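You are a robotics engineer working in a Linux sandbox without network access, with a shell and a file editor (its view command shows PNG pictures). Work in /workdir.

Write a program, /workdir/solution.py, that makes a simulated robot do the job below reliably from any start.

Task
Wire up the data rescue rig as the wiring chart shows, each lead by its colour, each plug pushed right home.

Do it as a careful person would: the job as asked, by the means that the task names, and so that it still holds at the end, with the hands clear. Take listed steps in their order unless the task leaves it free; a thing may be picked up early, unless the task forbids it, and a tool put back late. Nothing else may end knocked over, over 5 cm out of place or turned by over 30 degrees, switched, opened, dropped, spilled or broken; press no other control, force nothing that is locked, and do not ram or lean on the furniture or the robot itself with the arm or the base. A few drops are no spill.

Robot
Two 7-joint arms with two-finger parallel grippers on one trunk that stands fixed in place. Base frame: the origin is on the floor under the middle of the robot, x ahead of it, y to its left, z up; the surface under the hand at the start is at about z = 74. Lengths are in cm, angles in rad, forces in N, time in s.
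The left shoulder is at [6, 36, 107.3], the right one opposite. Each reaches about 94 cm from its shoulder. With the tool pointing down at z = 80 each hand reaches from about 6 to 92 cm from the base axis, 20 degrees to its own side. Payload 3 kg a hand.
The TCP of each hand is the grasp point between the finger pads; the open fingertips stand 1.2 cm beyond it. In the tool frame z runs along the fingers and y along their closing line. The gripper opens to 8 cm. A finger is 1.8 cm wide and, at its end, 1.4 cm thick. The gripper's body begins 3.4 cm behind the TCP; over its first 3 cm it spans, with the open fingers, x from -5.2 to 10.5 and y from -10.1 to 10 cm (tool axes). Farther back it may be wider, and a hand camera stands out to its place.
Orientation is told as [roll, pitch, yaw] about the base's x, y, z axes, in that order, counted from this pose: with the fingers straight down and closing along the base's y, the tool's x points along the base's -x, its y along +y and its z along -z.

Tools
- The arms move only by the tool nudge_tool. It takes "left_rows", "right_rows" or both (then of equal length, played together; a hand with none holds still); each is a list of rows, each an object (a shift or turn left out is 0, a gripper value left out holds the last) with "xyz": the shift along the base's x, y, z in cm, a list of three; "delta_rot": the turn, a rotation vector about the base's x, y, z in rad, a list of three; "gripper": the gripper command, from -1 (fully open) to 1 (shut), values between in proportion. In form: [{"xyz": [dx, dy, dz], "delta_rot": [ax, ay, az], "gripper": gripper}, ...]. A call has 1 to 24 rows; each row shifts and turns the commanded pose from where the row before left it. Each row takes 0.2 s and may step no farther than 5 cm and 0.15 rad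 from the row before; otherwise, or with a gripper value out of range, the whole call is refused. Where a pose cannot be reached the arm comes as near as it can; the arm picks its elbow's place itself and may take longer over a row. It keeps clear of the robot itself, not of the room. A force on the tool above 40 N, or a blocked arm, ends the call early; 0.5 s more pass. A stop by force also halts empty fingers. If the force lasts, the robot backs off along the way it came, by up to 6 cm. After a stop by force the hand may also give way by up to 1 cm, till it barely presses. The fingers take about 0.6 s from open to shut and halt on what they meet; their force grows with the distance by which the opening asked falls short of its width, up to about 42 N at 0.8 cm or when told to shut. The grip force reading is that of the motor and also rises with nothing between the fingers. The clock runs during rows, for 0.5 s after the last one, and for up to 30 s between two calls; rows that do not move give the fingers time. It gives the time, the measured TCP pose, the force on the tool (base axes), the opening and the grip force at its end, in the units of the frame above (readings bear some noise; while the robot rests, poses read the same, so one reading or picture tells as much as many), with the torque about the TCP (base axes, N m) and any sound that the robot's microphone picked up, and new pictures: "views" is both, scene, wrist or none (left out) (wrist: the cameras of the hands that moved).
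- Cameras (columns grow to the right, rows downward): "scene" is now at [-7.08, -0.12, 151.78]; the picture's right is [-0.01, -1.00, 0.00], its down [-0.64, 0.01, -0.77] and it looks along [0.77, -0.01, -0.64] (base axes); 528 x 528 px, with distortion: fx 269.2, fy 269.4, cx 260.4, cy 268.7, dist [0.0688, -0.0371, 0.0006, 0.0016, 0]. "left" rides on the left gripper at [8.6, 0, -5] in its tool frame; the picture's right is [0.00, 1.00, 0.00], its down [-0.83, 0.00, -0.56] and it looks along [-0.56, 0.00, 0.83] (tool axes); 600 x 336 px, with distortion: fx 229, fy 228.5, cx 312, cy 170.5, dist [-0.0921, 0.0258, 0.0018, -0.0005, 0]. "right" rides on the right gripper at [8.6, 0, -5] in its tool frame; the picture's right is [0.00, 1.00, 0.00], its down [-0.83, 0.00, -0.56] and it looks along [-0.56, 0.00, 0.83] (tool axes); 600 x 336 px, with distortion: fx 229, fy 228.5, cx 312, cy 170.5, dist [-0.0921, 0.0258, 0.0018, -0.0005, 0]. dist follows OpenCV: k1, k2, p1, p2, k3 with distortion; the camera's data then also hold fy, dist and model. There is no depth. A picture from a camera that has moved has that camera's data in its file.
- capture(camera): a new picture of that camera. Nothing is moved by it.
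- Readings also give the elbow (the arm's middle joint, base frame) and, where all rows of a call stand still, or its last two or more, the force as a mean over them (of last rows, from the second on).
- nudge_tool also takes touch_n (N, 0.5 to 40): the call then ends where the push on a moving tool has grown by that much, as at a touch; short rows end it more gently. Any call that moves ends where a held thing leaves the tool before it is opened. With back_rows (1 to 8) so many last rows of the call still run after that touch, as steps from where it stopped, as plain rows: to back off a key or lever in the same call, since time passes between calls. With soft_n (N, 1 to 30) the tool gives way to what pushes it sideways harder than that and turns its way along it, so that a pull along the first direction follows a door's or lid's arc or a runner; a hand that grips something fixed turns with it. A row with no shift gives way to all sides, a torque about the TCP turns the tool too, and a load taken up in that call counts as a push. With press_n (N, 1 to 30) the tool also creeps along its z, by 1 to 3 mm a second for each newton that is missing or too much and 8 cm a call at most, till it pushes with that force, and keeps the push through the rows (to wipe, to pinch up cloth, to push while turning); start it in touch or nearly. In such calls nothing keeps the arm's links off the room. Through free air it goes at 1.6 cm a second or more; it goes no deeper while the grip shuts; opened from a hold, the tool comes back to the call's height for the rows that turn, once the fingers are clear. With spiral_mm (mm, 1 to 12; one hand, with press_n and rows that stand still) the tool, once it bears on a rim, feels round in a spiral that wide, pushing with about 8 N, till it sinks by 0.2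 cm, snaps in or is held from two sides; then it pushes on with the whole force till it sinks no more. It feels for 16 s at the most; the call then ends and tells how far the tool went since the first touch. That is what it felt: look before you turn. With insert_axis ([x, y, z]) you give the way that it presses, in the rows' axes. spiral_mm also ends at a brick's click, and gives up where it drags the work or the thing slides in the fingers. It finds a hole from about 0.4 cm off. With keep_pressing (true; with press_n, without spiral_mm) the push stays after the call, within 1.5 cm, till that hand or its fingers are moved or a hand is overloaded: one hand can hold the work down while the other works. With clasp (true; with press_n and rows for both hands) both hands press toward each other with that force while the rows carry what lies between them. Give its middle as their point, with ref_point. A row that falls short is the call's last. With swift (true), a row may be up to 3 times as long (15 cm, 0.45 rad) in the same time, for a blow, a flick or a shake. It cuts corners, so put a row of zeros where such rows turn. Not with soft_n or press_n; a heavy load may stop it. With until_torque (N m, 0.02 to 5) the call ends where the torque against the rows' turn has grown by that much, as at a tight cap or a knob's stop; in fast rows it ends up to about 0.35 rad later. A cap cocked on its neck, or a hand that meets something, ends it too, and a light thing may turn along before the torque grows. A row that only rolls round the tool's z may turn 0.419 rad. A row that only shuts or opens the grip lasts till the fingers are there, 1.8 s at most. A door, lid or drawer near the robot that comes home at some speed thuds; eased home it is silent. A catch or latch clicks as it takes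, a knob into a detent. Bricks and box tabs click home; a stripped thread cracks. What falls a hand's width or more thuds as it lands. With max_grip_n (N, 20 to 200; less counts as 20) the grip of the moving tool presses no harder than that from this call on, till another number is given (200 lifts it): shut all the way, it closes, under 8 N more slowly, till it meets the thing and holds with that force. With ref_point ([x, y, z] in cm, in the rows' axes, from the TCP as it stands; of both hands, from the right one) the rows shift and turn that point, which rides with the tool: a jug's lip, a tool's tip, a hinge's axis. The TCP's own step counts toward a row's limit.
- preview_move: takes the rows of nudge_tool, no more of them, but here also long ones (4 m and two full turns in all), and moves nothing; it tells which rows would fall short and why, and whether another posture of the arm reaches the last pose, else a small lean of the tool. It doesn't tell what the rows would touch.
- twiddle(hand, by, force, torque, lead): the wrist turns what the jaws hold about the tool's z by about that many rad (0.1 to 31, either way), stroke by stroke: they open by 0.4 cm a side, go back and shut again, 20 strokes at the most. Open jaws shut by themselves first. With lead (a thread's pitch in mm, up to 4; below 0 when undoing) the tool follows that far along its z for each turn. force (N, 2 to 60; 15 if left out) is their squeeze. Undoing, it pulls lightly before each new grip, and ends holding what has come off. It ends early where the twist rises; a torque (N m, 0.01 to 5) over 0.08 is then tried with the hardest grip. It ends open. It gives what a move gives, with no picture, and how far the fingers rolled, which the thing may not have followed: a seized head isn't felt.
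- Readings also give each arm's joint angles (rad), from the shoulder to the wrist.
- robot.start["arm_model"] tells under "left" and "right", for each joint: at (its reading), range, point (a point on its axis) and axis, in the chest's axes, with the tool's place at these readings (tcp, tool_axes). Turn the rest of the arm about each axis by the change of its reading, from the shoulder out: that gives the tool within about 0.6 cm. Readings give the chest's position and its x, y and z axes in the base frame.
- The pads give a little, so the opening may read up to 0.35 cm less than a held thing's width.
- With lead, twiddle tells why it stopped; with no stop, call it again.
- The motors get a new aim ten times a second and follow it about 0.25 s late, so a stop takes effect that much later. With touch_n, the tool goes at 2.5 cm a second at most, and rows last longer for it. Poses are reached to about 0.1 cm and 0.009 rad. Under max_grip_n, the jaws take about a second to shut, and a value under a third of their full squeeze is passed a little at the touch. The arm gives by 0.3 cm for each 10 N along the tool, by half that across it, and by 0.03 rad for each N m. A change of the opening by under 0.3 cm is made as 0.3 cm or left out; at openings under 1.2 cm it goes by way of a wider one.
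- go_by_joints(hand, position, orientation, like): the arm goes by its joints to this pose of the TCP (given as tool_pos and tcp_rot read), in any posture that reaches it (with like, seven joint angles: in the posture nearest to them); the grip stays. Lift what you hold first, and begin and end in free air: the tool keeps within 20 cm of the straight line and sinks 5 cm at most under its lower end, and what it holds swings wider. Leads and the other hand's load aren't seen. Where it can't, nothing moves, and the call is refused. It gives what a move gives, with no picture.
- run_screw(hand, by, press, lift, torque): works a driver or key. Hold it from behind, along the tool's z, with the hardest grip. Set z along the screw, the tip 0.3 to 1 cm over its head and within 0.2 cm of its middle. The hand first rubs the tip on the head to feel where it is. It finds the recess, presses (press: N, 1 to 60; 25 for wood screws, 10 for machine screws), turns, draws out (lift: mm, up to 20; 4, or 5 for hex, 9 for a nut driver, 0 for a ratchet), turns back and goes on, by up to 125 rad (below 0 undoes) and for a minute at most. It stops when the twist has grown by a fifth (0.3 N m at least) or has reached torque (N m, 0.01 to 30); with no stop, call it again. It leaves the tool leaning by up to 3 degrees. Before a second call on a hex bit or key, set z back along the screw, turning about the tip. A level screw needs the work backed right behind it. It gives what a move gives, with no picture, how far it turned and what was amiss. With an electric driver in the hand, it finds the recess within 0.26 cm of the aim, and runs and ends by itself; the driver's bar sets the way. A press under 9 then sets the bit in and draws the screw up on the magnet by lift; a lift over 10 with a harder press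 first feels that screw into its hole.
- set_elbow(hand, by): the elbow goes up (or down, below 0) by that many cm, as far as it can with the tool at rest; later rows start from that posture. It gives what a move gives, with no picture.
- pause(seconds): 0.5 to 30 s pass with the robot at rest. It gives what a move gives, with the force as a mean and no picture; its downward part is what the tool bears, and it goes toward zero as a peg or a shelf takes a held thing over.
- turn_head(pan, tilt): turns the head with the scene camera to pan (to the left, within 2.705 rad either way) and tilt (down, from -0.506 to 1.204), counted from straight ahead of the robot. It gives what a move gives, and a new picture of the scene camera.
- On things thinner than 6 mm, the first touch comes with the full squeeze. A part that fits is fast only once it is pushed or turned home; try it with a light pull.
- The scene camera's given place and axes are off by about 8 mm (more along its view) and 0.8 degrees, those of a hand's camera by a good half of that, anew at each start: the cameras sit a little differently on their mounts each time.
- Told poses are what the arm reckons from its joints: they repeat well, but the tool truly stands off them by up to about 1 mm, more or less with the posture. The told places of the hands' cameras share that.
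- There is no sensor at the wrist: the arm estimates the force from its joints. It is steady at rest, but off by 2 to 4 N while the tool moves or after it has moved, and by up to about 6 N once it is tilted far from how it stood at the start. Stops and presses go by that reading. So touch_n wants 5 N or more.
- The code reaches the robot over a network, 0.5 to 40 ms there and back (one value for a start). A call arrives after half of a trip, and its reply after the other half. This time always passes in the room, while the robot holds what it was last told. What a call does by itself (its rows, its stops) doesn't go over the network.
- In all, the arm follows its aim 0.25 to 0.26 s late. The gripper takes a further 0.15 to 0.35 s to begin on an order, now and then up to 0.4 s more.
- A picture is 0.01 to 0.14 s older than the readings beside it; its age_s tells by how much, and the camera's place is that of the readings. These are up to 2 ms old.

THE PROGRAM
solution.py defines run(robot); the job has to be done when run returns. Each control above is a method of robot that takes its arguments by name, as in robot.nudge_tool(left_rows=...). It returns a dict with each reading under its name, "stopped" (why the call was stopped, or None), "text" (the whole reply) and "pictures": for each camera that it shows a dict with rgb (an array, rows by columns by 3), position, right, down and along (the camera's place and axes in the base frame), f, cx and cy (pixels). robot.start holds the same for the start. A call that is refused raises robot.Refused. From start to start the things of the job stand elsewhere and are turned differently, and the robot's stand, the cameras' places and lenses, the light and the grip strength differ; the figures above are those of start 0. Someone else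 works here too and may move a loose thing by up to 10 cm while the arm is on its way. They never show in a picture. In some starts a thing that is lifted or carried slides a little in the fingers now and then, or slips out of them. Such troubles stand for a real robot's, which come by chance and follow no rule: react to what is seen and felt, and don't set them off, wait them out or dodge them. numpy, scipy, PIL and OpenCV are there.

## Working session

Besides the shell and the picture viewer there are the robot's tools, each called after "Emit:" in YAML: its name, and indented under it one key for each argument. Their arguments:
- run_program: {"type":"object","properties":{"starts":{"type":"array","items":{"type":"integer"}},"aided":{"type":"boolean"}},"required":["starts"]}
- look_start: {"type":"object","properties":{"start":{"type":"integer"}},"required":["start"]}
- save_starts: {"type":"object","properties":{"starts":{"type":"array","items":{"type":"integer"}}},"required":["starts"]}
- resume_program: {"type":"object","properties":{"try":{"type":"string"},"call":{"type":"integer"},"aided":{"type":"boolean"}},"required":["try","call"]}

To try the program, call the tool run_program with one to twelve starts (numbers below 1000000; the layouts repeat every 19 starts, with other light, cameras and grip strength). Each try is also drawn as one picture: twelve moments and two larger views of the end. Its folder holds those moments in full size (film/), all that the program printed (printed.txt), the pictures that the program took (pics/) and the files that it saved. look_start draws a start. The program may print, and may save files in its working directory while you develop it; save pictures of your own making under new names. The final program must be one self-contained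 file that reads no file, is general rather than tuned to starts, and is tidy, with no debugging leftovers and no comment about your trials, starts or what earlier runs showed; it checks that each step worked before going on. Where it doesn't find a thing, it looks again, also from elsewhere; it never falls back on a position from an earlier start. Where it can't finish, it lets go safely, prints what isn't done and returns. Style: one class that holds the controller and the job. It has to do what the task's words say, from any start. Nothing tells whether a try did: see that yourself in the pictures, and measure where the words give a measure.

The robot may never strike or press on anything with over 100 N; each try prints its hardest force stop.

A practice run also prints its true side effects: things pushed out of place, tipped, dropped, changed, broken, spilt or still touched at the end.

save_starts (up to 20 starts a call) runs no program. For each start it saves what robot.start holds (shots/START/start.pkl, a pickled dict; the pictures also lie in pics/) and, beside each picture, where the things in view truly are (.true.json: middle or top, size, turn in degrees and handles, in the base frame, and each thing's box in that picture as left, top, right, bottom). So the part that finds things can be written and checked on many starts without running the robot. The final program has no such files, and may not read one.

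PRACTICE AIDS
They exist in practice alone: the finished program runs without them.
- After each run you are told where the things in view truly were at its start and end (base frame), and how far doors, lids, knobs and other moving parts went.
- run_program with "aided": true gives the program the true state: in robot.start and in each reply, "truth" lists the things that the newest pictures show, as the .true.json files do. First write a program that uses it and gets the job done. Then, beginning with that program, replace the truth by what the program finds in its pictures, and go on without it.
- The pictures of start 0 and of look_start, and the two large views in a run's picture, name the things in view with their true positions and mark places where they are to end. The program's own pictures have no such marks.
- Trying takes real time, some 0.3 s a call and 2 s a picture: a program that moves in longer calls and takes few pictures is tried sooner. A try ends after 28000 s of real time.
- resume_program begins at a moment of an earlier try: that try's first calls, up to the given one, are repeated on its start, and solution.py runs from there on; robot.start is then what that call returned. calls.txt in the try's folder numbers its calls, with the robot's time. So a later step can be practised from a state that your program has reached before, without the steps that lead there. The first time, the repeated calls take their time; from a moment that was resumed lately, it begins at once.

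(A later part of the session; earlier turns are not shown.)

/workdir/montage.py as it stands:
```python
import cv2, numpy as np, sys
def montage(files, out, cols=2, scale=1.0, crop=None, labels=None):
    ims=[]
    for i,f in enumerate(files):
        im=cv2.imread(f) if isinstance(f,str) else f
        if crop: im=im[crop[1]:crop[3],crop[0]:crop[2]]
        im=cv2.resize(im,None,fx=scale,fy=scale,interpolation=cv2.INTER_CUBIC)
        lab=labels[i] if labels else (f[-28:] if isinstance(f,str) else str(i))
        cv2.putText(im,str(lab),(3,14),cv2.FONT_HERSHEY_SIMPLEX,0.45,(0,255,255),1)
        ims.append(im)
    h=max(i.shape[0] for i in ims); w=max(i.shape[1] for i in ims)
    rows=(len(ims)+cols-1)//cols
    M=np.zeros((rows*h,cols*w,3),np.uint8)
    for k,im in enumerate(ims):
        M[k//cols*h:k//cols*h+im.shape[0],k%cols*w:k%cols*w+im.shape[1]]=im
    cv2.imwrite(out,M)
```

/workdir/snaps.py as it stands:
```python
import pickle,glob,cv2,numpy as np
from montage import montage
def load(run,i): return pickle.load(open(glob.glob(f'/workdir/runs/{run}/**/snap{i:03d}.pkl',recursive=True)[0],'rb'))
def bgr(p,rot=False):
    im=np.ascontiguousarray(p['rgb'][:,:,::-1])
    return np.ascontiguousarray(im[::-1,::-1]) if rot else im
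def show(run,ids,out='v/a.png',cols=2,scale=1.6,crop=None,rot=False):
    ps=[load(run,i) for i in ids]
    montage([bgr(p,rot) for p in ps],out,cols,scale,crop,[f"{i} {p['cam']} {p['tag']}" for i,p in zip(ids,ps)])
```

```bash
cd /workdir; python3 -c "
from snaps import *
show('004_start0',[0,1,2,4,5,6,8,9,13,14],rot=True,scale=1.5)
"
```

```text
(no output)
```

View /workdir/v/a.png

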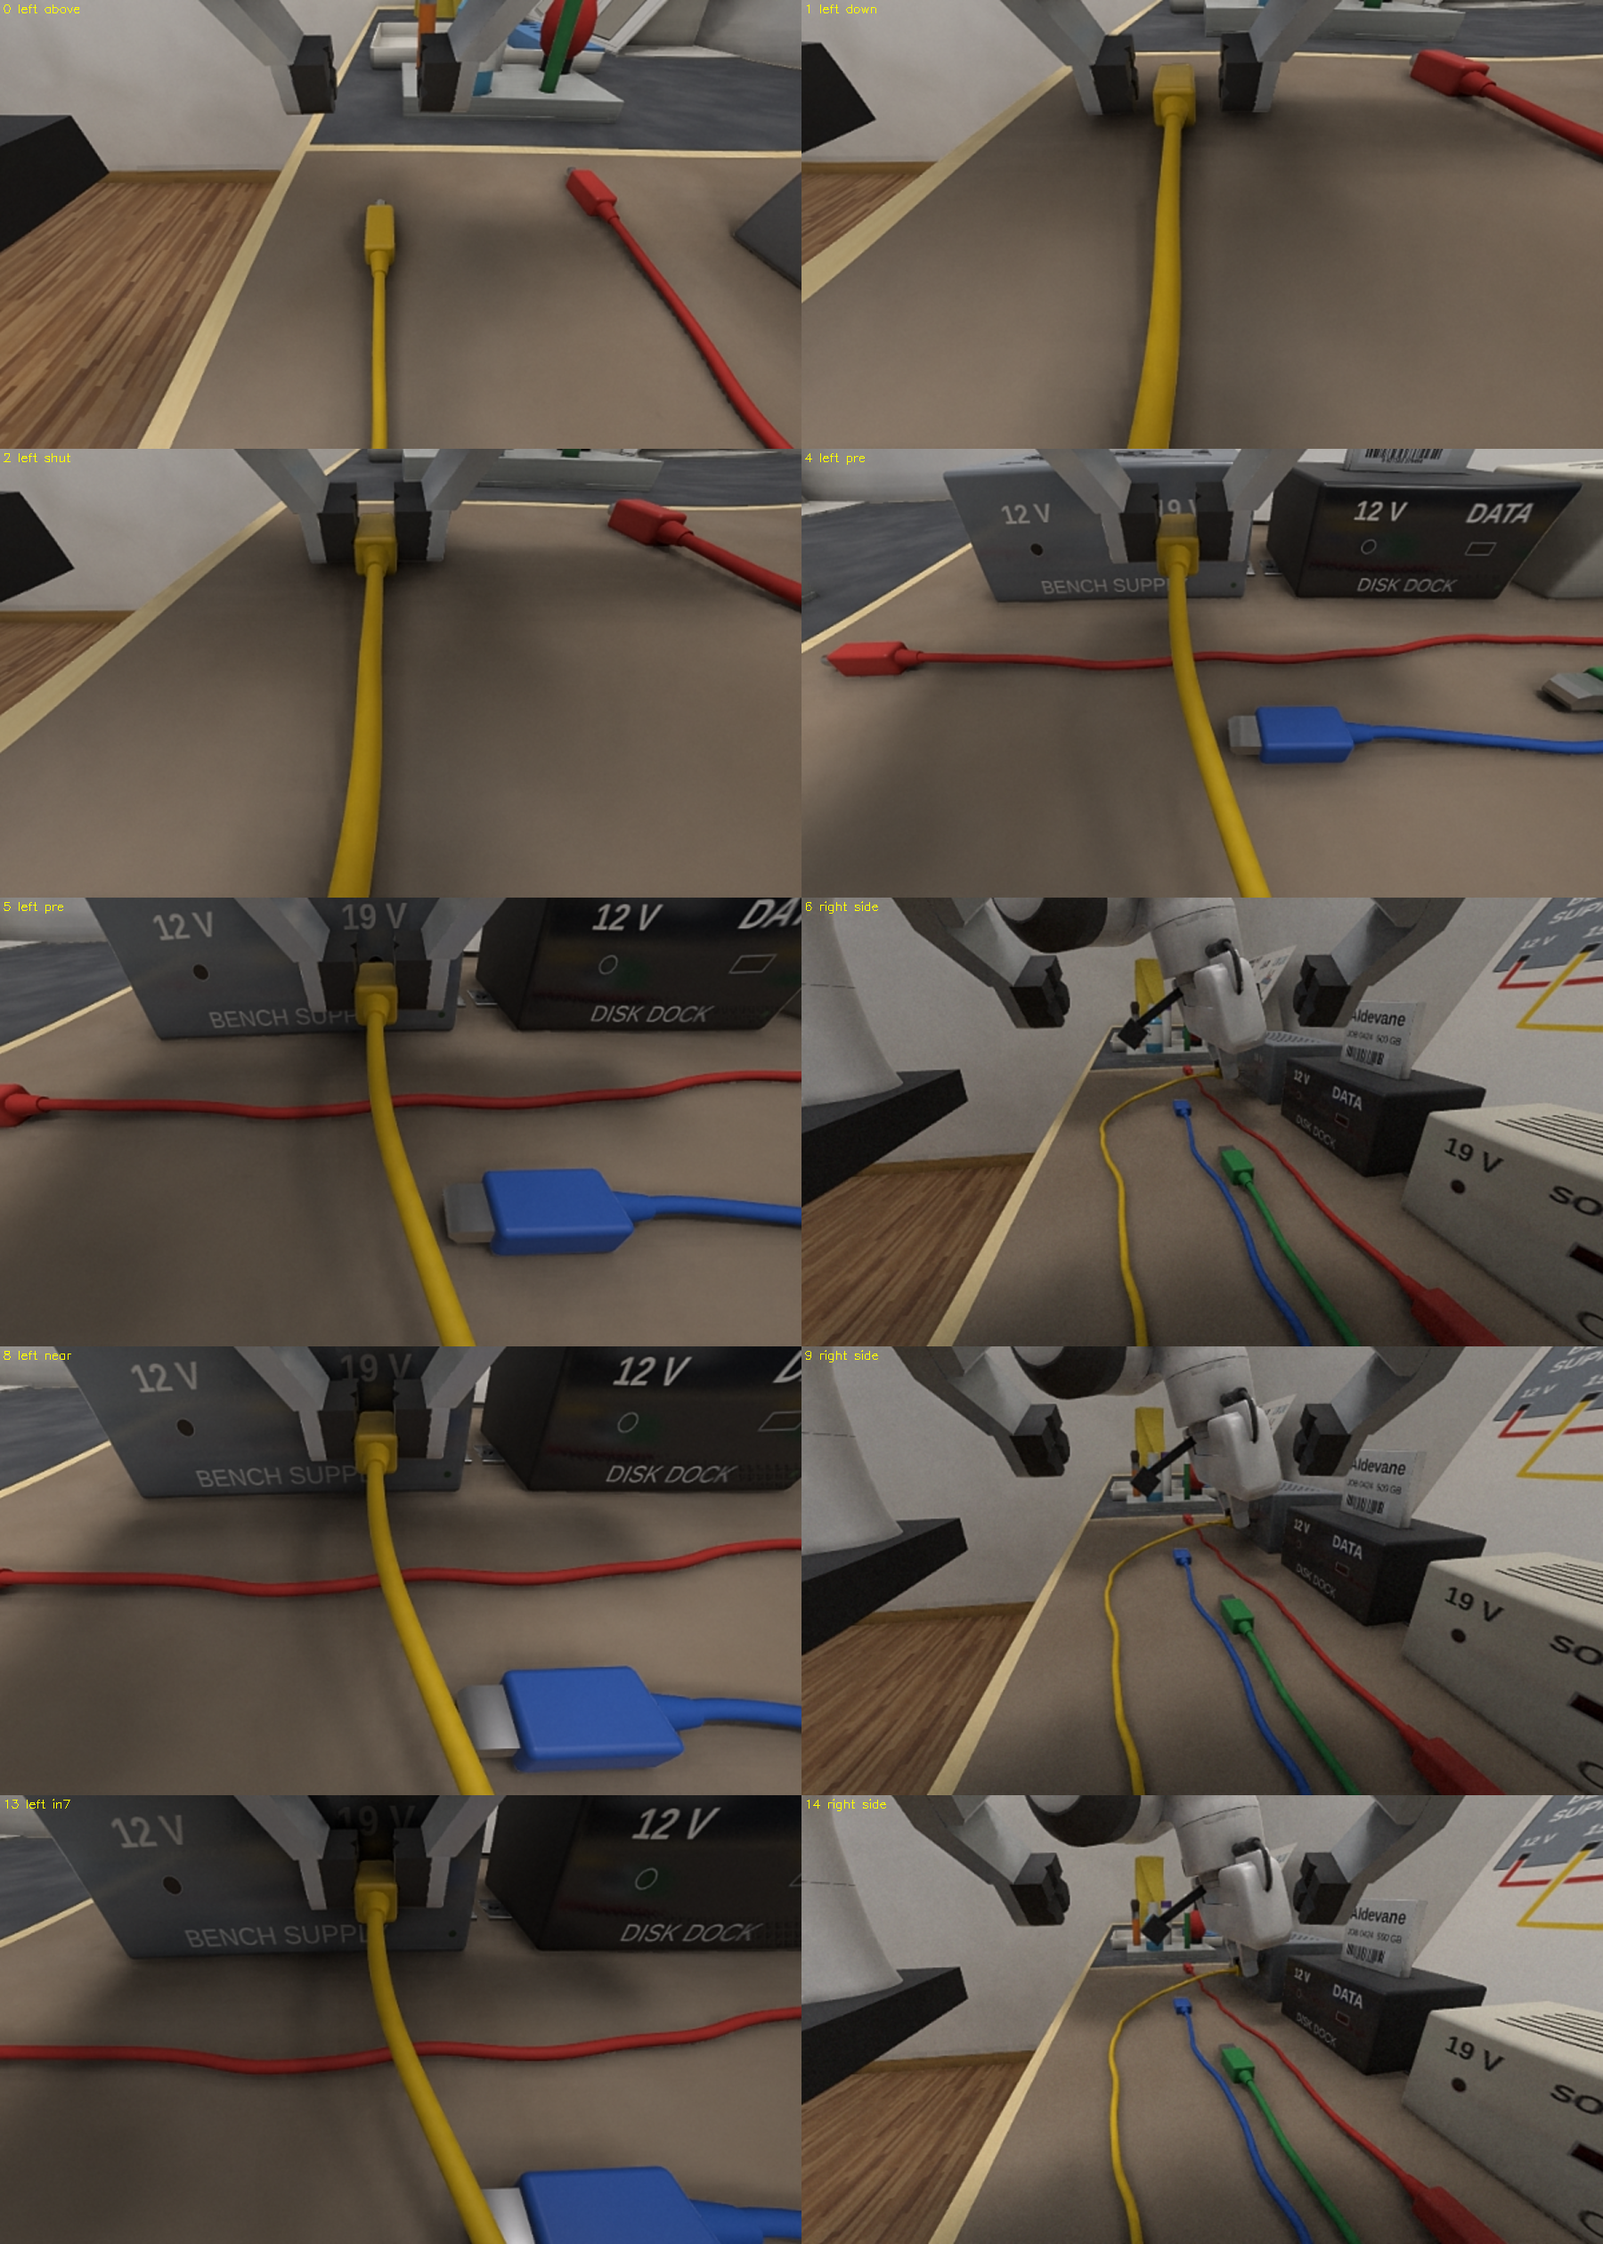

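```bash
cd /workdir; cat > base_x.py <<'EOF'
import numpy as np, pickle, time
from scipy.spatial.transform import Rotation as Rot
R0=np.diag([-1.,1,-1])
def ori(yaw=0,tilt=0,roll=0):
    return Rot.from_euler('xyz',[np.radians(roll),-np.radians(tilt),np.radians(yaw)]).as_matrix()@R0
def g_of(w): return 1-w/4
class X:
    def __init__(s,robot):
        s.r=robot; s.last=robot.start; s.n=0; s.log=[]; s.cmd={h:s.pose(h) for h in('left','right')}; s.quiet=False
    def pose(s,h):
        return np.array(s.last[h+'_tool_pos']),Rot.from_euler('xyz',s.last[h+'_tcp_rot']).as_matrix()@R0
    def rows(s,h,p,R,step=4.0,g=None):
        p0,Ra=s.cmd[h]; d=np.array(p)-p0; w=Rot.from_matrix(R@Ra.T).as_rotvec()
        n=int(max(1,np.ceil(np.linalg.norm(d)/step),np.ceil(np.linalg.norm(w)/0.14)))
        rows=[{'xyz':(d/n).tolist(),'delta_rot':(w/n).tolist()} for _ in range(n)]
        if g is not None: rows[0]['gripper']=g
        return rows
    def call(s,**k):
        s.last=s.r.nudge_tool(**k); L=s.last
        for h in ('left','right'):
            if h+'_rows' in k:
                p,R=s.cmd[h]
                for r in k[h+'_rows']:
                    p=p+np.array(r.get('xyz',[0,0,0])); R=Rot.from_rotvec(r.get('delta_rot',[0,0,0])).as_matrix()@R
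                s.cmd[h]=(p,R)
                if L['stopped'] or 'press_n' in k or 'soft_n' in k: s.cmd[h]=s.pose(h)
                if not s.quiet or L['stopped']: print(L['time'],h,L[h+'_tool_pos'],'lag',np.round(p-L[h+'_tool_pos'],2),L[h+'_tcp_rot'],'F',L[h+'_wrist_force'],'T',L[h+'_torque'],L[h+'_grip_width'],L[h+'_grasp_force'],L['stopped'])
        ex=[l for l in L['text'].split('\n') if not l.startswith(('time','left_','right_','chest','head pan','left joints','right joints'))]
        if ex: print('   >>',ex,{k:v for k,v in L.items() if not k.startswith(('time','left','right','chest','head','text','pictures','stopped','truth'))})
        return L
    def go(s,h,p,R,step=4.0,g=None,still=0,**k):
        rows=s.rows(h,p,R,step,g)+[{}]*still
        for i in range(0,len(rows),24):
            s.call(**{h+'_rows':rows[i:i+24]},**k)
            if s.last['stopped']: break
        return s.last
    def grip(s,h,g,**k): return s.call(**{h+'_rows':[{'gripper':g}]},**k)
    def snap(s,c,tag=''):
        r=s.r.capture(camera=c); p=r['pictures'][c]
        d=dict(p); d['cam']=c; d['tag']=tag; d['read']={k:v for k,v in s.last.items() if k not in('pictures','arm_model')}
        pickle.dump(d,open(f'snap{s.n:03d}.pkl','wb')); print('snap',s.n,c,tag); s.n+=1
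        return d
EOF
cat > body.py <<'EOF'
def test(x,h,c,yaw,hz,sy,tip,w,back):
    a=np.radians(yaw); u=np.array([np.cos(a),np.sin(a),0])
    P=np.array([*c,75.55])-(0.3+back)*u
    x.go(h,P+[0,0,8],ori(yaw,15),g=g_of(w+1.0))
    x.go(h,P,ori(yaw,15),step=2,still=1); x.snap(h,'down')
    x.grip(h,1)
    x.go(h,P+[0,0,6],ori(yaw,15),step=2)
    T=np.array([63.59-1.7,sy,77.2+1.55-hz])
    x.go(h,T+[-5,0,2],ori(0,15),step=2); x.snap(h,'pre')
    for off in [(0,0),(0.1,0),(0.2,0),(0.3,0),(-0.1,0),(-0.2,0),(-0.3,0),(0,0.1),(0,0.2),(0,0.3),(0,-0.1),(0,-0.2),(0,-0.3),(0.6,0)]:
        x.quiet=True
        x.go(h,T+[-tip-0.5,*off],ori(0,15),step=1,still=1)
        x.quiet=False
        print('OFF',off,x.last[h+'_tool_pos'],x.last[h+'_wrist_force'])
        x.go(h,T+[-tip+0.45,*off],ori(0,15),step=0.2,still=1)
        x.quiet=True
        x.go(h,T+[-tip-0.5,*off],ori(0,15),step=1)
        x.quiet=False
    x.snap(h,'after')
    x.go(h,T+[-tip-0.5,0,0],ori(0,15),step=1,still=1)
    for k in range(1,11):
        x.go(h,T+[-tip-0.2+0.2*k,0,0],ori(0,15),step=0.2,still=1)
        if x.last['stopped']: break
    x.snap(h,'in')
    x.go(h,T+[-0.1,0,0],ori(0,15),step=0.3,still=1)
    x.go(h,T+[-0.4,0,0],ori(0,15),step=0.3,still=1)
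    x.go(h,T+[-0.1,0,0],ori(0,15),step=0.3,still=1)
    x.grip(h,g_of(w+1.0)); x.snap(h,'open')
    x.go(h,T+[-1,0,5],ori(0,15),step=2); x.snap(h,'up')
def run(robot):
    x=X(robot)
    x.go('right',[45,-35,100],ori())
    test(x,'left',(46.6,33.2),92,0.6,22.7,0.9,1.2,0)
    test(x,'left',(53.5,18.8),89,0.5,6.29,0.9,1.7,0)
    x.go('left',[45,35,100],ori())
    test(x,'right',(55.8,-38.7),-89,0.65,-26.05,1.3,1.5,0.2)
    x.go('right',[50,-5,100],ori()); x.snap('right'); x.snap('scene')
EOF
cat base_x.py body.py > solution.py
```

```text
(no output)
```

Emit:
run_program:
  starts: [0]

```text
start 0: the program ran to its end; ended at 232 s after 212 calls; force stops 0; side effects: none; picture: runs/005_start0/film.png
truly, at the start (base frame, cm): red lead middle [58.3, 14.7, 74.3]; red plug middle [57.6, 36.7, 74.6], turned 2.0 degrees; red plug middle [59.1, -7.3, 74.6], turned -178.0 degrees; yellow lead middle [47.4, 7.7, 74.3]; yellow plug middle [46.6, 33.2, 74.6], turned 2.0 degrees; yellow plug middle [48.3, -17.8, 74.6], turned -178.0 degrees; blue lead middle [53.2, -3.2, 74.2]; blue plug middle [53.5, 18.8, 74.5], turned -1.0 degrees; blue plug middle [53.0, -25.2, 74.5], turned 179.0 degrees; green lead middle [55.4, -16.5, 74.3]; green plug middle [55.1, 5.7, 74.6], turned 1.0 degrees; green plug middle [55.8, -38.7, 74.6], turned -179.0 degrees; cleaning pen middle [59.9, 49.7, 80.3], turned -90.0 degrees; screen cleaner middle [53.3, 49.7, 79.6], turned -90.0 degrees; swab tube middle [56.6, 56.3, 79.7], turned -90.0 degrees; soft brush middle [50.0, 56.3, 79.9], turned -90.0 degrees
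truly, at the end (base frame, cm): red lead middle [58.3, 14.7, 74.3]; red plug middle [57.6, 36.7, 74.6], turned 2.0 degrees; red plug middle [59.1, -7.3, 74.6], turned -178.0 degrees; yellow lead middle [49.0, 7.2, 74.8]; yellow plug middle [62.1, 22.7, 77.2], turned -90.0 degrees; yellow plug middle [48.3, -17.1, 74.6], turned -179.0 degrees; blue lead middle [52.4, -6.5, 74.9]; blue plug middle [62.0, 6.3, 77.2], turned -90.0 degrees; blue plug middle [53.2, -27.3, 74.5], turned 173.0 degrees; green lead middle [53.5, -13.5, 74.9]; green plug middle [55.3, 7.1, 74.6], turned 6.0 degrees; green plug middle [62.3, -26.1, 77.1], turned -90.0 degrees; screen cleaner middle [53.3, 49.7, 79.6], turned -90.0 degrees; cleaning pen middle [59.9, 49.7, 80.3], turned -90.0 degrees; swab tube middle [56.6, 56.3, 79.7], turned -90.0 degrees; air blower middle [63.2, 56.3, 80.5], turned -90.0 degrees
0] F [-10.3, 0.2, 2.5] T [-0.09, 0.2, -0.02] 1.4 41.7 None
snap 14 right after
213.3 right [60.07, -26.11, 78.1] lag [0.02 0.06 0.  ] [0.002, -0.265, 0.0] F [-0.6, -1.4, 0.1] T [0.11, 0.08, -0.03] 1.4 41.3 None
214.6 right [60.55, -26.11, 78.14] lag [ 0.04  0.06 -0.04] [0.002, -0.265, -0.002] F [-1.3, -0.2, -1.1] T [-0.06, 0.02, -0.13] 1.4 41.6 None
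215.7 right [60.75, -26.1, 78.1] lag [0.04 0.05 0.  ] [0.002, -0.265, -0.002] F [-0.4, -1.2, -0.6] T [0.03, 0.1, -0.1] 1.4 41.8 None
216.8 right [60.9, -26.1, 78.1] lag [0.09 0.05 0.  ] [0.002, -0.263, 0.0] F [-2.0, -1.4, 1.0] T [0.07, 0.24, -0.11] 1.4 42.1 None
217.8 right [61.01, -26.12, 78.1] lag [0.18 0.07 0.  ] [0.002, -0.262, 0.0] F [-4.6, -1.7, 0.0] T [0.08, 0.17, -0.12] 1.4 42.6 None
218.9 right [61.21, -26.1, 78.11] lag [ 0.18  0.05 -0.01] [0.002, -0.262, 0.0] F [-4.5, -0.8, -0.3] T [-0.07, 0.09, -0.17] 1.4 41.9 None
220.0 right [61.26, -26.09, 78.12] lag [ 0.33  0.04 -0.02] [0.0, -0.26, -0.002] F [-9.6, -1.8, 1.1] T [-0.08, 0.17, -0.2] 1.4 42.1 None
220.9 right [61.36, -26.12, 78.13] lag [ 0.43  0.07 -0.03] [0.0, -0.258, -0.002] F [-14.5, -0.1, 3.0] T [-0.27, 0.11, -0.28] 1.4 42.0 None
222.0 right [61.43, -26.1, 78.12] lag [ 0.56  0.05 -0.02] [0.0, -0.255, -0.002] F [-17.1, 0.6, 3.6] T [-0.29, 0.18, -0.27] 1.4 41.9 None
222.9 right [61.49, -26.1, 78.15] lag [ 0.7   0.05 -0.05] [0.0, -0.253, 0.0] F [-19.9, 0.4, 4.7] T [-0.23, 0.26, -0.23] 1.4 41.6 None
224.1 right [61.75, -26.11, 78.14] lag [ 0.64  0.06 -0.04] [0.0, -0.251, 0.0] F [-17.7, -1.8, 5.2] T [0.0, 0.25, -0.11] 1.4 41.7 None
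snap 15 right in
225.4 right [61.75, -26.11, 78.12] lag [ 0.04  0.06 -0.02] [0.0, -0.257, 0.0] F [0.7, -1.3, 1.3] T [-0.06, 0.31, -0.1] 1.4 42.2 None
226.3 right [61.75, -26.11, 78.12] lag [-0.26  0.06 -0.02] [0.0, -0.262, -0.002] F [9.5, -1.9, -0.6] T [-0.07, 0.35, -0.08] 1.4 41.7 None
227.2 right [61.75, -26.11, 78.12] lag [ 0.04  0.06 -0.02] [0.0, -0.26, -0.002] F [1.2, -1.9, 1.9] T [-0.01, 0.29, -0.11] 1.4 42.3 None
228.3 right [61.74, -26.1, 78.12] lag [ 0.05  0.05 -0.02] [0.0, -0.26, -0.002] F [-0.8, 0.2, -0.7] T [-0.1, -0.04, -0.14] 2.5 0.0 None
   >> ['heard: snap'] {'heard': 'snap'}
snap 16 right open
229.5 right [60.87, -26.14, 83.04] lag [0.02 0.09 0.06] [0.0, -0.26, -0.002] F [0.6, 0.0, -0.8] T [-0.07, 0.07, -0.08] 2.5 0.1 None
snap 17 right up
231.6 right [49.94, -5.03, 100.05] lag [ 0.06  0.03 -0.05] [-0.003, -0.002, -0.002] F [1.3, -0.6, -2.8] T [0.15, 0.32, -0.01] 2.5 0.1 None
snap 18 right 
snap 19 scene
```

```bash
cd /workdir; sed -e 's/ T \[[^]]*\]//' -e 's/None$//' runs/005_start0/printed.txt | awk '/^OFF/{printf "%s %s %s | ",$1,$2,$3; next}{print}' | cut -c1-150; python3 -c "
from snaps import *
show('005_start0',[3,4,7,9,10,11,13,15,16,18],rot=True,scale=1.5)
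"
```

```text
1.6 right [44.95, -34.95, 100.02] lag [ 0.05 -0.05 -0.02] [0.003, 0.0, 0.004] F [0.2, -1.2, 0.6] 8.0 0.0 
6.0 left [46.56, 32.93, 83.51] lag [ 0.05 -0.03  0.04] [-0.003, -0.26, 1.611] F [-1.0, -0.1, -1.6] 2.24 0.0 
7.5 left [46.6, 32.91, 75.52] lag [ 0.01 -0.01  0.03] [-0.004, -0.262, 1.607] F [-1.5, -0.4, -2.5] 2.24 0.1 
snap 0 left down
8.6 left [46.56, 32.92, 75.53] lag [ 0.05 -0.02  0.02] [-0.004, -0.262, 1.607] F [-1.4, -0.5, -2.1] 1.1 42.1 
9.9 left [46.57, 32.92, 81.56] lag [ 0.04 -0.02 -0.01] [-0.002, -0.262, 1.607] F [-1.9, 0.1, -1.8] 1.1 41.8 
12.9 left [56.9, 22.78, 80.15] lag [-0.01 -0.08  0.  ] [-0.003, -0.265, -0.002] F [-1.7, 0.5, -0.8] 1.1 41.9 
snap 1 left pre
OFF (0, 0) | 16.3 left [61.24, 22.7, 78.13] lag [0.2  0.   0.02] [-0.002, -0.262, -0.002] F [-9.1, 0.2, 1.4] 1.1 42.2 
OFF (0.1, 0) | 19.7 left [61.23, 22.73, 78.11] lag [0.21 0.07 0.04] [-0.004, -0.262, -0.004] F [-8.4, -0.8, 0.1] 1.1 41.4 
OFF (0.2, 0) | 23.1 left [61.24, 22.74, 78.13] lag [0.2  0.16 0.02] [-0.004, -0.26, -0.005] F [-7.7, -1.4, -1.1] 1.1 41.6 
OFF (0.3, 0) | 26.5 left [61.26, 22.74, 78.14] lag [0.18 0.26 0.01] [-0.005, -0.26, -0.007] F [-9.8, -3.3, -1.2] 1.1 42.4 
OFF (-0.1, 0) | 29.9 left [61.24, 22.71, 78.12] lag [ 0.2  -0.11  0.03] [-0.002, -0.262, 0.003] F [-9.8, 3.1, 0.2] 1.1 42.4 
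OFF (-0.2, 0) | 33.2 left [61.24, 22.69, 78.13] lag [ 0.2  -0.19  0.02] [-0.002, -0.262, 0.004] F [-9.0, 1.7, 1.2] 1.1 42.2 
OFF (-0.3, 0) | 36.5 left [61.26, 22.68, 78.14] lag [ 0.18 -0.28  0.01] [0.0, -0.26, 0.005] F [-10.4, 3.5, 1.5] 1.1 42.2 
OFF (0, 0.1) | 39.9 left [61.23, 22.69, 78.14] lag [0.21 0.01 0.11] [-0.002, -0.26, 0.0] F [-9.0, -0.4, -1.8] 1.1 41.9 
OFF (0, 0.2) | 43.2 left [61.25, 22.7, 78.15] lag [0.19 0.   0.2 ] [-0.002, -0.258, 0.0] F [-10.1, -0.3, -3.0] 1.1 42.3 
OFF (0, 0.3) | 46.6 left [61.25, 22.7, 78.23] lag [0.19 0.   0.22] [-0.003, -0.257, 0.0] F [-8.9, -0.2, -4.2] 1.1 42.0 
OFF (0, -0.1) | 49.9 left [61.25, 22.71, 78.18] lag [ 0.19 -0.01 -0.13] [-0.002, -0.263, 0.0] F [-10.2, 2.2, 3.4] 1.1 41.6 
OFF (0, -0.2) | 53.3 left [61.08, 22.72, 78.02] lag [ 0.36 -0.02 -0.07] [-0.002, -0.26, 0.0] F [-17.8, 2.0, 2.4] 1.1 41.9 
OFF (0, -0.3) | 56.6 left [61.01, 22.71, 77.87] lag [ 0.43 -0.01 -0.02] [-0.002, -0.258, -0.002] F [-16.1, 2.2, 1.5] 1.1 42.6 
OFF (0.6, 0) | 60.0 left [61.01, 23.25, 78.12] lag [0.43 0.05 0.03] [-0.003, -0.257, -0.002] F [-18.2, 1.3, 3.4] 1.1 42.1 
snap 2 left after
61.6 left [60.5, 22.76, 78.12] lag [-0.01 -0.06  0.03] [-0.002, -0.263, 0.0] F [-1.1, 2.3, -0.3] 1.1 41.5 
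62.9 left [61.04, 22.71, 78.15] lag [-0.05 -0.01  0.  ] [-0.002, -0.265, 0.0] F [-2.0, 0.7, -0.2] 1.1 41.8 
64.0 left [61.19, 22.7, 78.16] lag [ 0.    0.   -0.01] [-0.002, -0.263, 0.0] F [-5.2, 0.8, 0.1] 1.1 42.2 
65.2 left [61.24, 22.69, 78.17] lag [ 0.15  0.01 -0.02] [-0.002, -0.262, 0.0] F [-7.1, 1.4, 0.1] 1.1 41.7 
66.3 left [61.36, 22.69, 78.17] lag [ 0.23  0.01 -0.02] [-0.003, -0.26, 0.002] F [-9.7, 2.0, 0.9] 1.1 42.1 
67.2 left [61.47, 22.7, 78.14] lag [0.32 0.   0.01] [-0.003, -0.258, 0.002] F [-12.8, 2.7, 1.9] 1.1 42.1 
68.3 left [61.53, 22.7, 78.18] lag [ 0.46  0.   -0.03] [-0.002, -0.258, 0.0] F [-15.9, 2.6, 3.0] 1.1 42.1 
69.2 left [61.94, 22.71, 78.15] lag [ 0.25 -0.01  0.  ] [-0.002, -0.26, 0.0] F [-10.7, 2.1, 1.4] 1.1 41.9 
   >> ['heard: snap'] {'heard': 'snap'}
70.3 left [61.94, 22.71, 78.16] lag [ 0.45 -0.01 -0.01] [-0.002, -0.258, 0.0] F [-17.5, 2.6, 2.7] 1.1 42.3 
71.5 left [61.95, 22.71, 78.16] lag [ 0.64 -0.01 -0.01] [-0.002, -0.256, 0.0] F [-23.9, 2.8, 3.9] 1.1 42.0 
72.4 left [61.95, 22.71, 78.16] lag [ 0.84 -0.01 -0.01] [-0.002, -0.255, 0.0] F [-30.5, 3.2, 5.3] 1.1 42.3 
snap 3 left in
73.9 left [61.94, 22.71, 78.14] lag [-0.15 -0.01  0.01] [-0.002, -0.266, 0.0] F [1.3, 1.3, -1.6] 1.1 42.2 
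74.8 left [61.82, 22.7, 78.14] lag [-0.33  0.    0.01] [-0.002, -0.269, 0.0] F [7.5, 1.2, -3.1] 1.1 41.9 
75.7 left [61.82, 22.7, 78.15] lag [-0.03  0.    0.  ] [-0.002, -0.265, 0.0] F [-1.2, 1.8, -0.9] 1.1 42.1 
76.7 left [61.82, 22.7, 78.15] lag [-0.03  0.    0.  ] [-0.002, -0.265, 0.0] F [-1.5, 1.7, -1.1] 2.2 0.1 
snap 4 left open
77.8 left [60.86, 22.73, 83.1] lag [ 0.03 -0.03  0.05] [-0.002, -0.265, 0.0] F [-1.5, 0.9, -1.6] 2.2 0.2 
snap 5 left up
80.7 left [53.49, 18.5, 83.48] lag [0.   0.   0.07] [0.0, -0.267, 1.553] F [-1.6, 0.2, -1.6] 2.7 0.0 
82.2 left [53.49, 18.49, 75.51] lag [0.   0.01 0.04] [0.002, -0.267, 1.55] F [-3.1, -0.9, 0.7] 2.7 0.2 
snap 6 left down
83.4 left [53.49, 18.49, 75.51] lag [0.   0.01 0.04] [0.002, -0.265, 1.55] F [-3.1, -0.9, 0.7] 1.6 42.2 
84.5 left [53.41, 18.48, 81.47] lag [0.08 0.02 0.08] [0.0, -0.262, 1.559] F [-2.3, -0.1, -3.2] 1.6 42.1 
87.5 left [56.85, 6.23, 80.18] lag [0.04 0.06 0.07] [-0.005, -0.265, 0.0] F [-2.2, 1.5, 0.8] 1.6 42.2 
snap 7 left pre
OFF (0, 0) | 90.9 left [61.23, 6.23, 78.21] lag [0.21 0.06 0.04] [-0.005, -0.266, 0.003] F [-8.4, -0.6, 1.8] 1.6 42.0 
OFF (0.1, 0) | 94.3 left [61.25, 6.3, 78.21] lag [0.19 0.09 0.04] [-0.005, -0.266, 0.003] F [-8.4, 1.2, 1.6] 1.6 41.5 
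OFF (0.2, 0) | 97.6 left [61.27, 6.34, 78.23] lag [0.17 0.15 0.02] [-0.005, -0.266, 0.0] F [-8.7, -1.5, 0.4] 1.6 42.3 
OFF (0.3, 0) | 101.0 left [61.03, 6.56, 78.13] lag [0.41 0.03 0.12] [-0.004, -0.26, 0.003] F [-11.0, 1.3, -0.4] 1.6 42.0 
OFF (-0.1, 0) | 104.3 left [61.21, 6.23, 78.2] lag [ 0.23 -0.04  0.05] [-0.003, -0.264, 0.004] F [-8.9, 1.1, -0.2] 1.6 42.1 
OFF (-0.2, 0) | 107.7 left [61.03, 6.08, 78.17] lag [0.41 0.01 0.08] [-0.004, -0.258, 0.002] F [-14.9, 2.4, 1.3] 1.6 42.2 
OFF (-0.3, 0) | 111.0 left [61.04, 5.96, 78.11] lag [0.4  0.03 0.14] [-0.004, -0.26, 0.002] F [-9.9, -0.3, 0.0] 1.6 41.7 
OFF (0, 0.1) | 114.4 left [61.23, 6.25, 78.23] lag [0.21 0.04 0.12] [-0.003, -0.26, 0.002] F [-7.4, 0.7, -1.5] 1.6 41.8 
OFF (0, 0.2) | 117.7 left [61.22, 6.24, 78.28] lag [0.22 0.05 0.17] [-0.003, -0.26, 0.002] F [-7.6, 1.4, -1.2] 1.6 42.0 
OFF (0, 0.3) | 121.1 left [61.25, 6.26, 78.33] lag [0.19 0.03 0.22] [-0.004, -0.258, 0.002] F [-6.3, -1.1, -1.9] 1.6 42.4 
OFF (0, -0.1) | 124.4 left [61.12, 6.27, 78.14] lag [0.32 0.02 0.01] [-0.003, -0.262, 0.002] F [-10.5, 1.1, 3.2] 1.6 42.1 
OFF (0, -0.2) | 127.8 left [61.06, 6.22, 77.95] lag [0.38 0.07 0.1 ] [-0.004, -0.26, 0.002] F [-12.4, 3.1, 0.5] 1.6 42.0 
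OFF (0, -0.3) | 131.1 left [61.06, 6.23, 77.85] lag [0.38 0.06 0.1 ] [-0.004, -0.26, 0.002] F [-12.4, 2.7, 1.0] 1.6 42.0 
OFF (0.6, 0) | 134.5 left [61.07, 6.84, 78.11] lag [0.37 0.05 0.14] [-0.004, -0.26, 0.004] F [-13.0, 2.4, -0.5] 1.6 42.1 
snap 8 left after
136.1 left [60.43, 6.26, 78.17] lag [0.06 0.03 0.08] [-0.005, -0.265, 0.003] F [-1.6, 1.6, -1.4] 1.6 42.5 
137.4 left [60.99, 6.25, 78.17] lag [-0.    0.04  0.08] [-0.005, -0.265, 0.003] F [-3.3, 0.9, -1.4] 1.6 41.8 
138.5 left [61.11, 6.29, 78.25] lag [0.08 0.   0.  ] [-0.005, -0.265, 0.002] F [-4.0, -0.7, 1.0] 1.6 42.1 
139.7 left [61.24, 6.29, 78.26] lag [ 0.15  0.   -0.01] [-0.005, -0.265, 0.003] F [-7.0, 0.3, 2.3] 1.6 41.6 
140.8 left [61.29, 6.29, 78.25] lag [0.3 0.  0. ] [-0.003, -0.264, 0.003] F [-12.1, 1.8, 3.5] 1.6 41.7 
141.7 left [61.45, 6.28, 78.26] lag [ 0.34  0.01 -0.01] [-0.003, -0.262, 0.004] F [-12.6, 2.4, 2.9] 1.6 42.1 
142.8 left [61.54, 6.29, 78.26] lag [ 0.45  0.   -0.01] [-0.003, -0.26, 0.004] F [-17.3, 3.3, 4.0] 1.6 42.3 
143.7 left [61.87, 6.28, 78.26] lag [ 0.32  0.01 -0.01] [-0.003, -0.262, 0.004] F [-12.9, 2.3, 1.9] 1.6 42.6 
   >> ['heard: snap'] {'heard': 'snap'}
144.8 left [61.95, 6.3, 78.26] lag [ 0.44 -0.01 -0.01] [-0.003, -0.262, 0.004] F [-15.6, 2.4, 2.9] 1.6 41.8 
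145.9 left [61.96, 6.3, 78.26] lag [ 0.63 -0.01 -0.01] [-0.004, -0.258, 0.002] F [-22.5, 3.2, 4.2] 1.6 41.6 
146.9 left [61.97, 6.3, 78.26] lag [ 0.82 -0.01 -0.01] [-0.002, -0.256, 0.002] F [-28.5, 4.2, 5.5] 1.6 42.3 
snap 9 left in
148.4 left [61.95, 6.3, 78.24] lag [-0.16 -0.01  0.01] [-0.005, -0.271, 0.002] F [1.2, -1.5, -1.7] 1.6 42.2 
149.3 left [61.75, 6.32, 78.24] lag [-0.26 -0.03  0.01] [-0.005, -0.272, 0.003] F [5.8, -1.5, -2.3] 1.6 41.9 
150.2 left [61.75, 6.32, 78.24] lag [ 0.04 -0.03  0.01] [-0.005, -0.267, 0.004] F [-3.4, -0.3, -0.2] 1.6 41.9 
151.1 left [61.75, 6.32, 78.16] lag [ 0.04 -0.03  0.09] [0.0, -0.263, 0.003] F [-2.0, -0.2, -3.2] 2.7 0.0 
snap 10 left open
152.4 left [60.85, 6.27, 83.16] lag [0.04 0.02 0.09] [0.0, -0.263, 0.003] F [-2.7, 0.8, -1.3] 2.7 0.0 
snap 11 left up
155.0 left [44.9, 34.93, 99.89] lag [0.1  0.07 0.11] [-0.007, -0.007, -0.004] F [-2.2, -0.2, -1.6] 2.7 0.0 
157.9 right [55.76, -38.18, 83.55] lag [ 0.03 -0.02 -0.  ] [-0.004, -0.262, -1.559] F [-0.1, -1.7, 1.5] 2.52 0.0 
159.4 right [55.79, -38.23, 75.54] lag [0.   0.03 0.01] [0.002, -0.262, -1.555] F [-0.1, 0.0, 1.0] 2.52 0.2 
snap 12 right down
160.5 right [55.78, -38.23, 75.54] lag [0.01 0.03 0.01] [0.002, -0.262, -1.555] F [-0.3, -1.5, 1.6] 1.4 42.0 
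161.8 right [55.72, -38.21, 81.57] lag [ 0.07  0.01 -0.02] [0.002, -0.262, -1.555] F [0.8, -0.4, 1.4] 1.4 42.2 
164.8 right [56.81, -26.14, 80.13] lag [ 0.08  0.09 -0.03] [0.003, -0.26, -0.003] F [-0.6, -3.0, -1.4] 1.4 41.9 
snap 13 right pre
OFF (0, 0) | 168.0 right [60.89, -26.06, 78.02] lag [0.15 0.01 0.08] [0.004, -0.256, -0.007] F [-3.6, -2.1, -2.3] 1.4 42.1 
OFF (0.1, 0) | 171.3 right [60.89, -26.08, 78.04] lag [0.15 0.13 0.06] [0.004, -0.258, -0.007] F [-3.3, -0.6, -2.1] 1.4 42.5 
OFF (0.2, 0) | 174.7 right [60.62, -25.94, 78.04] lag [0.42 0.09 0.06] [0.002, -0.256, -0.002] F [-9.1, -2.0, 1.9] 1.4 42.4 
OFF (0.3, 0) | 178.2 right [60.63, -25.78, 78.02] lag [0.41 0.03 0.08] [0.0, -0.257, 0.002] F [-10.0, -1.6, 0.5] 1.4 41.9 
OFF (-0.1, 0) | 181.5 right [60.84, -26.13, 78.04] lag [ 0.2  -0.02  0.06] [0.002, -0.26, 0.0] F [-2.6, 1.6, -1.3] 1.4 42.0 
OFF (-0.2, 0) | 184.9 right [60.83, -26.18, 78.02] lag [ 0.21 -0.07  0.08] [0.002, -0.26, 0.002] F [-4.4, 2.4, -1.7] 1.4 41.6 
OFF (-0.3, 0) | 188.2 right [60.61, -26.42, 78.08] lag [0.43 0.07 0.02] [0.0, -0.26, -0.002] F [-11.5, 0.3, 3.0] 1.4 41.7 
OFF (0, 0.1) | 191.6 right [60.86, -26.1, 78.06] lag [0.18 0.05 0.14] [0.0, -0.26, -0.004] F [-2.8, -1.2, -2.8] 1.4 42.3 
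OFF (0, 0.2) | 194.9 right [60.86, -26.12, 78.14] lag [0.18 0.07 0.16] [0.002, -0.258, 0.0] F [-2.7, -0.6, -5.1] 1.4 41.5 
OFF (0, 0.3) | 198.3 right [60.87, -26.09, 78.19] lag [0.17 0.04 0.21] [0.002, -0.258, -0.002] F [-5.1, -1.7, -4.2] 1.4 41.8 
OFF (0, -0.1) | 201.6 right [60.93, -26.14, 78.09] lag [ 0.11  0.09 -0.09] [0.002, -0.265, 0.0] F [-4.0, -0.7, 2.9] 1.4 42.2 
OFF (0, -0.2) | 204.9 right [60.73, -26.13, 77.91] lag [ 0.31  0.08 -0.01] [0.0, -0.261, 0.0] F [-8.9, 0.1, 3.3] 1.4 42.0 
OFF (0, -0.3) | 208.3 right [60.66, -26.14, 77.84] lag [ 0.38  0.09 -0.04] [0.002, -0.262, 0.0] F [-8.5, -0.8, 1.5] 1.4 42.3 
OFF (0.6, 0) | 211.7 right [60.59, -25.49, 78.04] lag [0.45 0.04 0.06] [0.0, -0.258, 0.0] F [-10.3, 0.2, 2.5] 1.4 41.7 
snap 14 right after
213.3 right [60.07, -26.11, 78.1] lag [0.02 0.06 0.  ] [0.002, -0.265, 0.0] F [-0.6, -1.4, 0.1] 1.4 41.3 
214.6 right [60.55, -26.11, 78.14] lag [ 0.04  0.06 -0.04] [0.002, -0.265, -0.002] F [-1.3, -0.2, -1.1] 1.4 41.6 
215.7 right [60.75, -26.1, 78.1] lag [0.04 0.05 0.  ] [0.002, -0.265, -0.002] F [-0.4, -1.2, -0.6] 1.4 41.8 
216.8 right [60.9, -26.1, 78.1] lag [0.09 0.05 0.  ] [0.002, -0.263, 0.0] F [-2.0, -1.4, 1.0] 1.4 42.1 
217.8 right [61.01, -26.12, 78.1] lag [0.18 0.07 0.  ] [0.002, -0.262, 0.0] F [-4.6, -1.7, 0.0] 1.4 42.6 
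218.9 right [61.21, -26.1, 78.11] lag [ 0.18  0.05 -0.01] [0.002, -0.262, 0.0] F [-4.5, -0.8, -0.3] 1.4 41.9 
220.0 right [61.26, -26.09, 78.12] lag [ 0.33  0.04 -0.02] [0.0, -0.26, -0.002] F [-9.6, -1.8, 1.1] 1.4 42.1 
220.9 right [61.36, -26.12, 78.13] lag [ 0.43  0.07 -0.03] [0.0, -0.258, -0.002] F [-14.5, -0.1, 3.0] 1.4 42.0 
222.0 right [61.43, -26.1, 78.12] lag [ 0.56  0.05 -0.02] [0.0, -0.255, -0.002] F [-17.1, 0.6, 3.6] 1.4 41.9 
222.9 right [61.49, -26.1, 78.15] lag [ 0.7   0.05 -0.05] [0.0, -0.253, 0.0] F [-19.9, 0.4, 4.7] 1.4 41.6 
224.1 right [61.75, -26.11, 78.14] lag [ 0.64  0.06 -0.04] [0.0, -0.251, 0.0] F [-17.7, -1.8, 5.2] 1.4 41.7 
snap 15 right in
225.4 right [61.75, -26.11, 78.12] lag [ 0.04  0.06 -0.02] [0.0, -0.257, 0.0] F [0.7, -1.3, 1.3] 1.4 42.2 
226.3 right [61.75, -26.11, 78.12] lag [-0.26  0.06 -0.02] [0.0, -0.262, -0.002] F [9.5, -1.9, -0.6] 1.4 41.7 
227.2 right [61.75, -26.11, 78.12] lag [ 0.04  0.06 -0.02] [0.0, -0.26, -0.002] F [1.2, -1.9, 1.9] 1.4 42.3 
228.3 right [61.74, -26.1, 78.12] lag [ 0.05  0.05 -0.02] [0.0, -0.26, -0.002] F [-0.8, 0.2, -0.7] 2.5 0.0 
   >> ['heard: snap'] {'heard': 'snap'}
snap 16 right open
229.5 right [60.87, -26.14, 83.04] lag [0.02 0.09 0.06] [0.0, -0.26, -0.002] F [0.6, 0.0, -0.8] 2.5 0.1 
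snap 17 right up
231.6 right [49.94, -5.03, 100.05] lag [ 0.06  0.03 -0.05] [-0.003, -0.002, -0.002] F [1.3, -0.6, -2.8] 2.5 0.1 
snap 18 right 
snap 19 scene 
```

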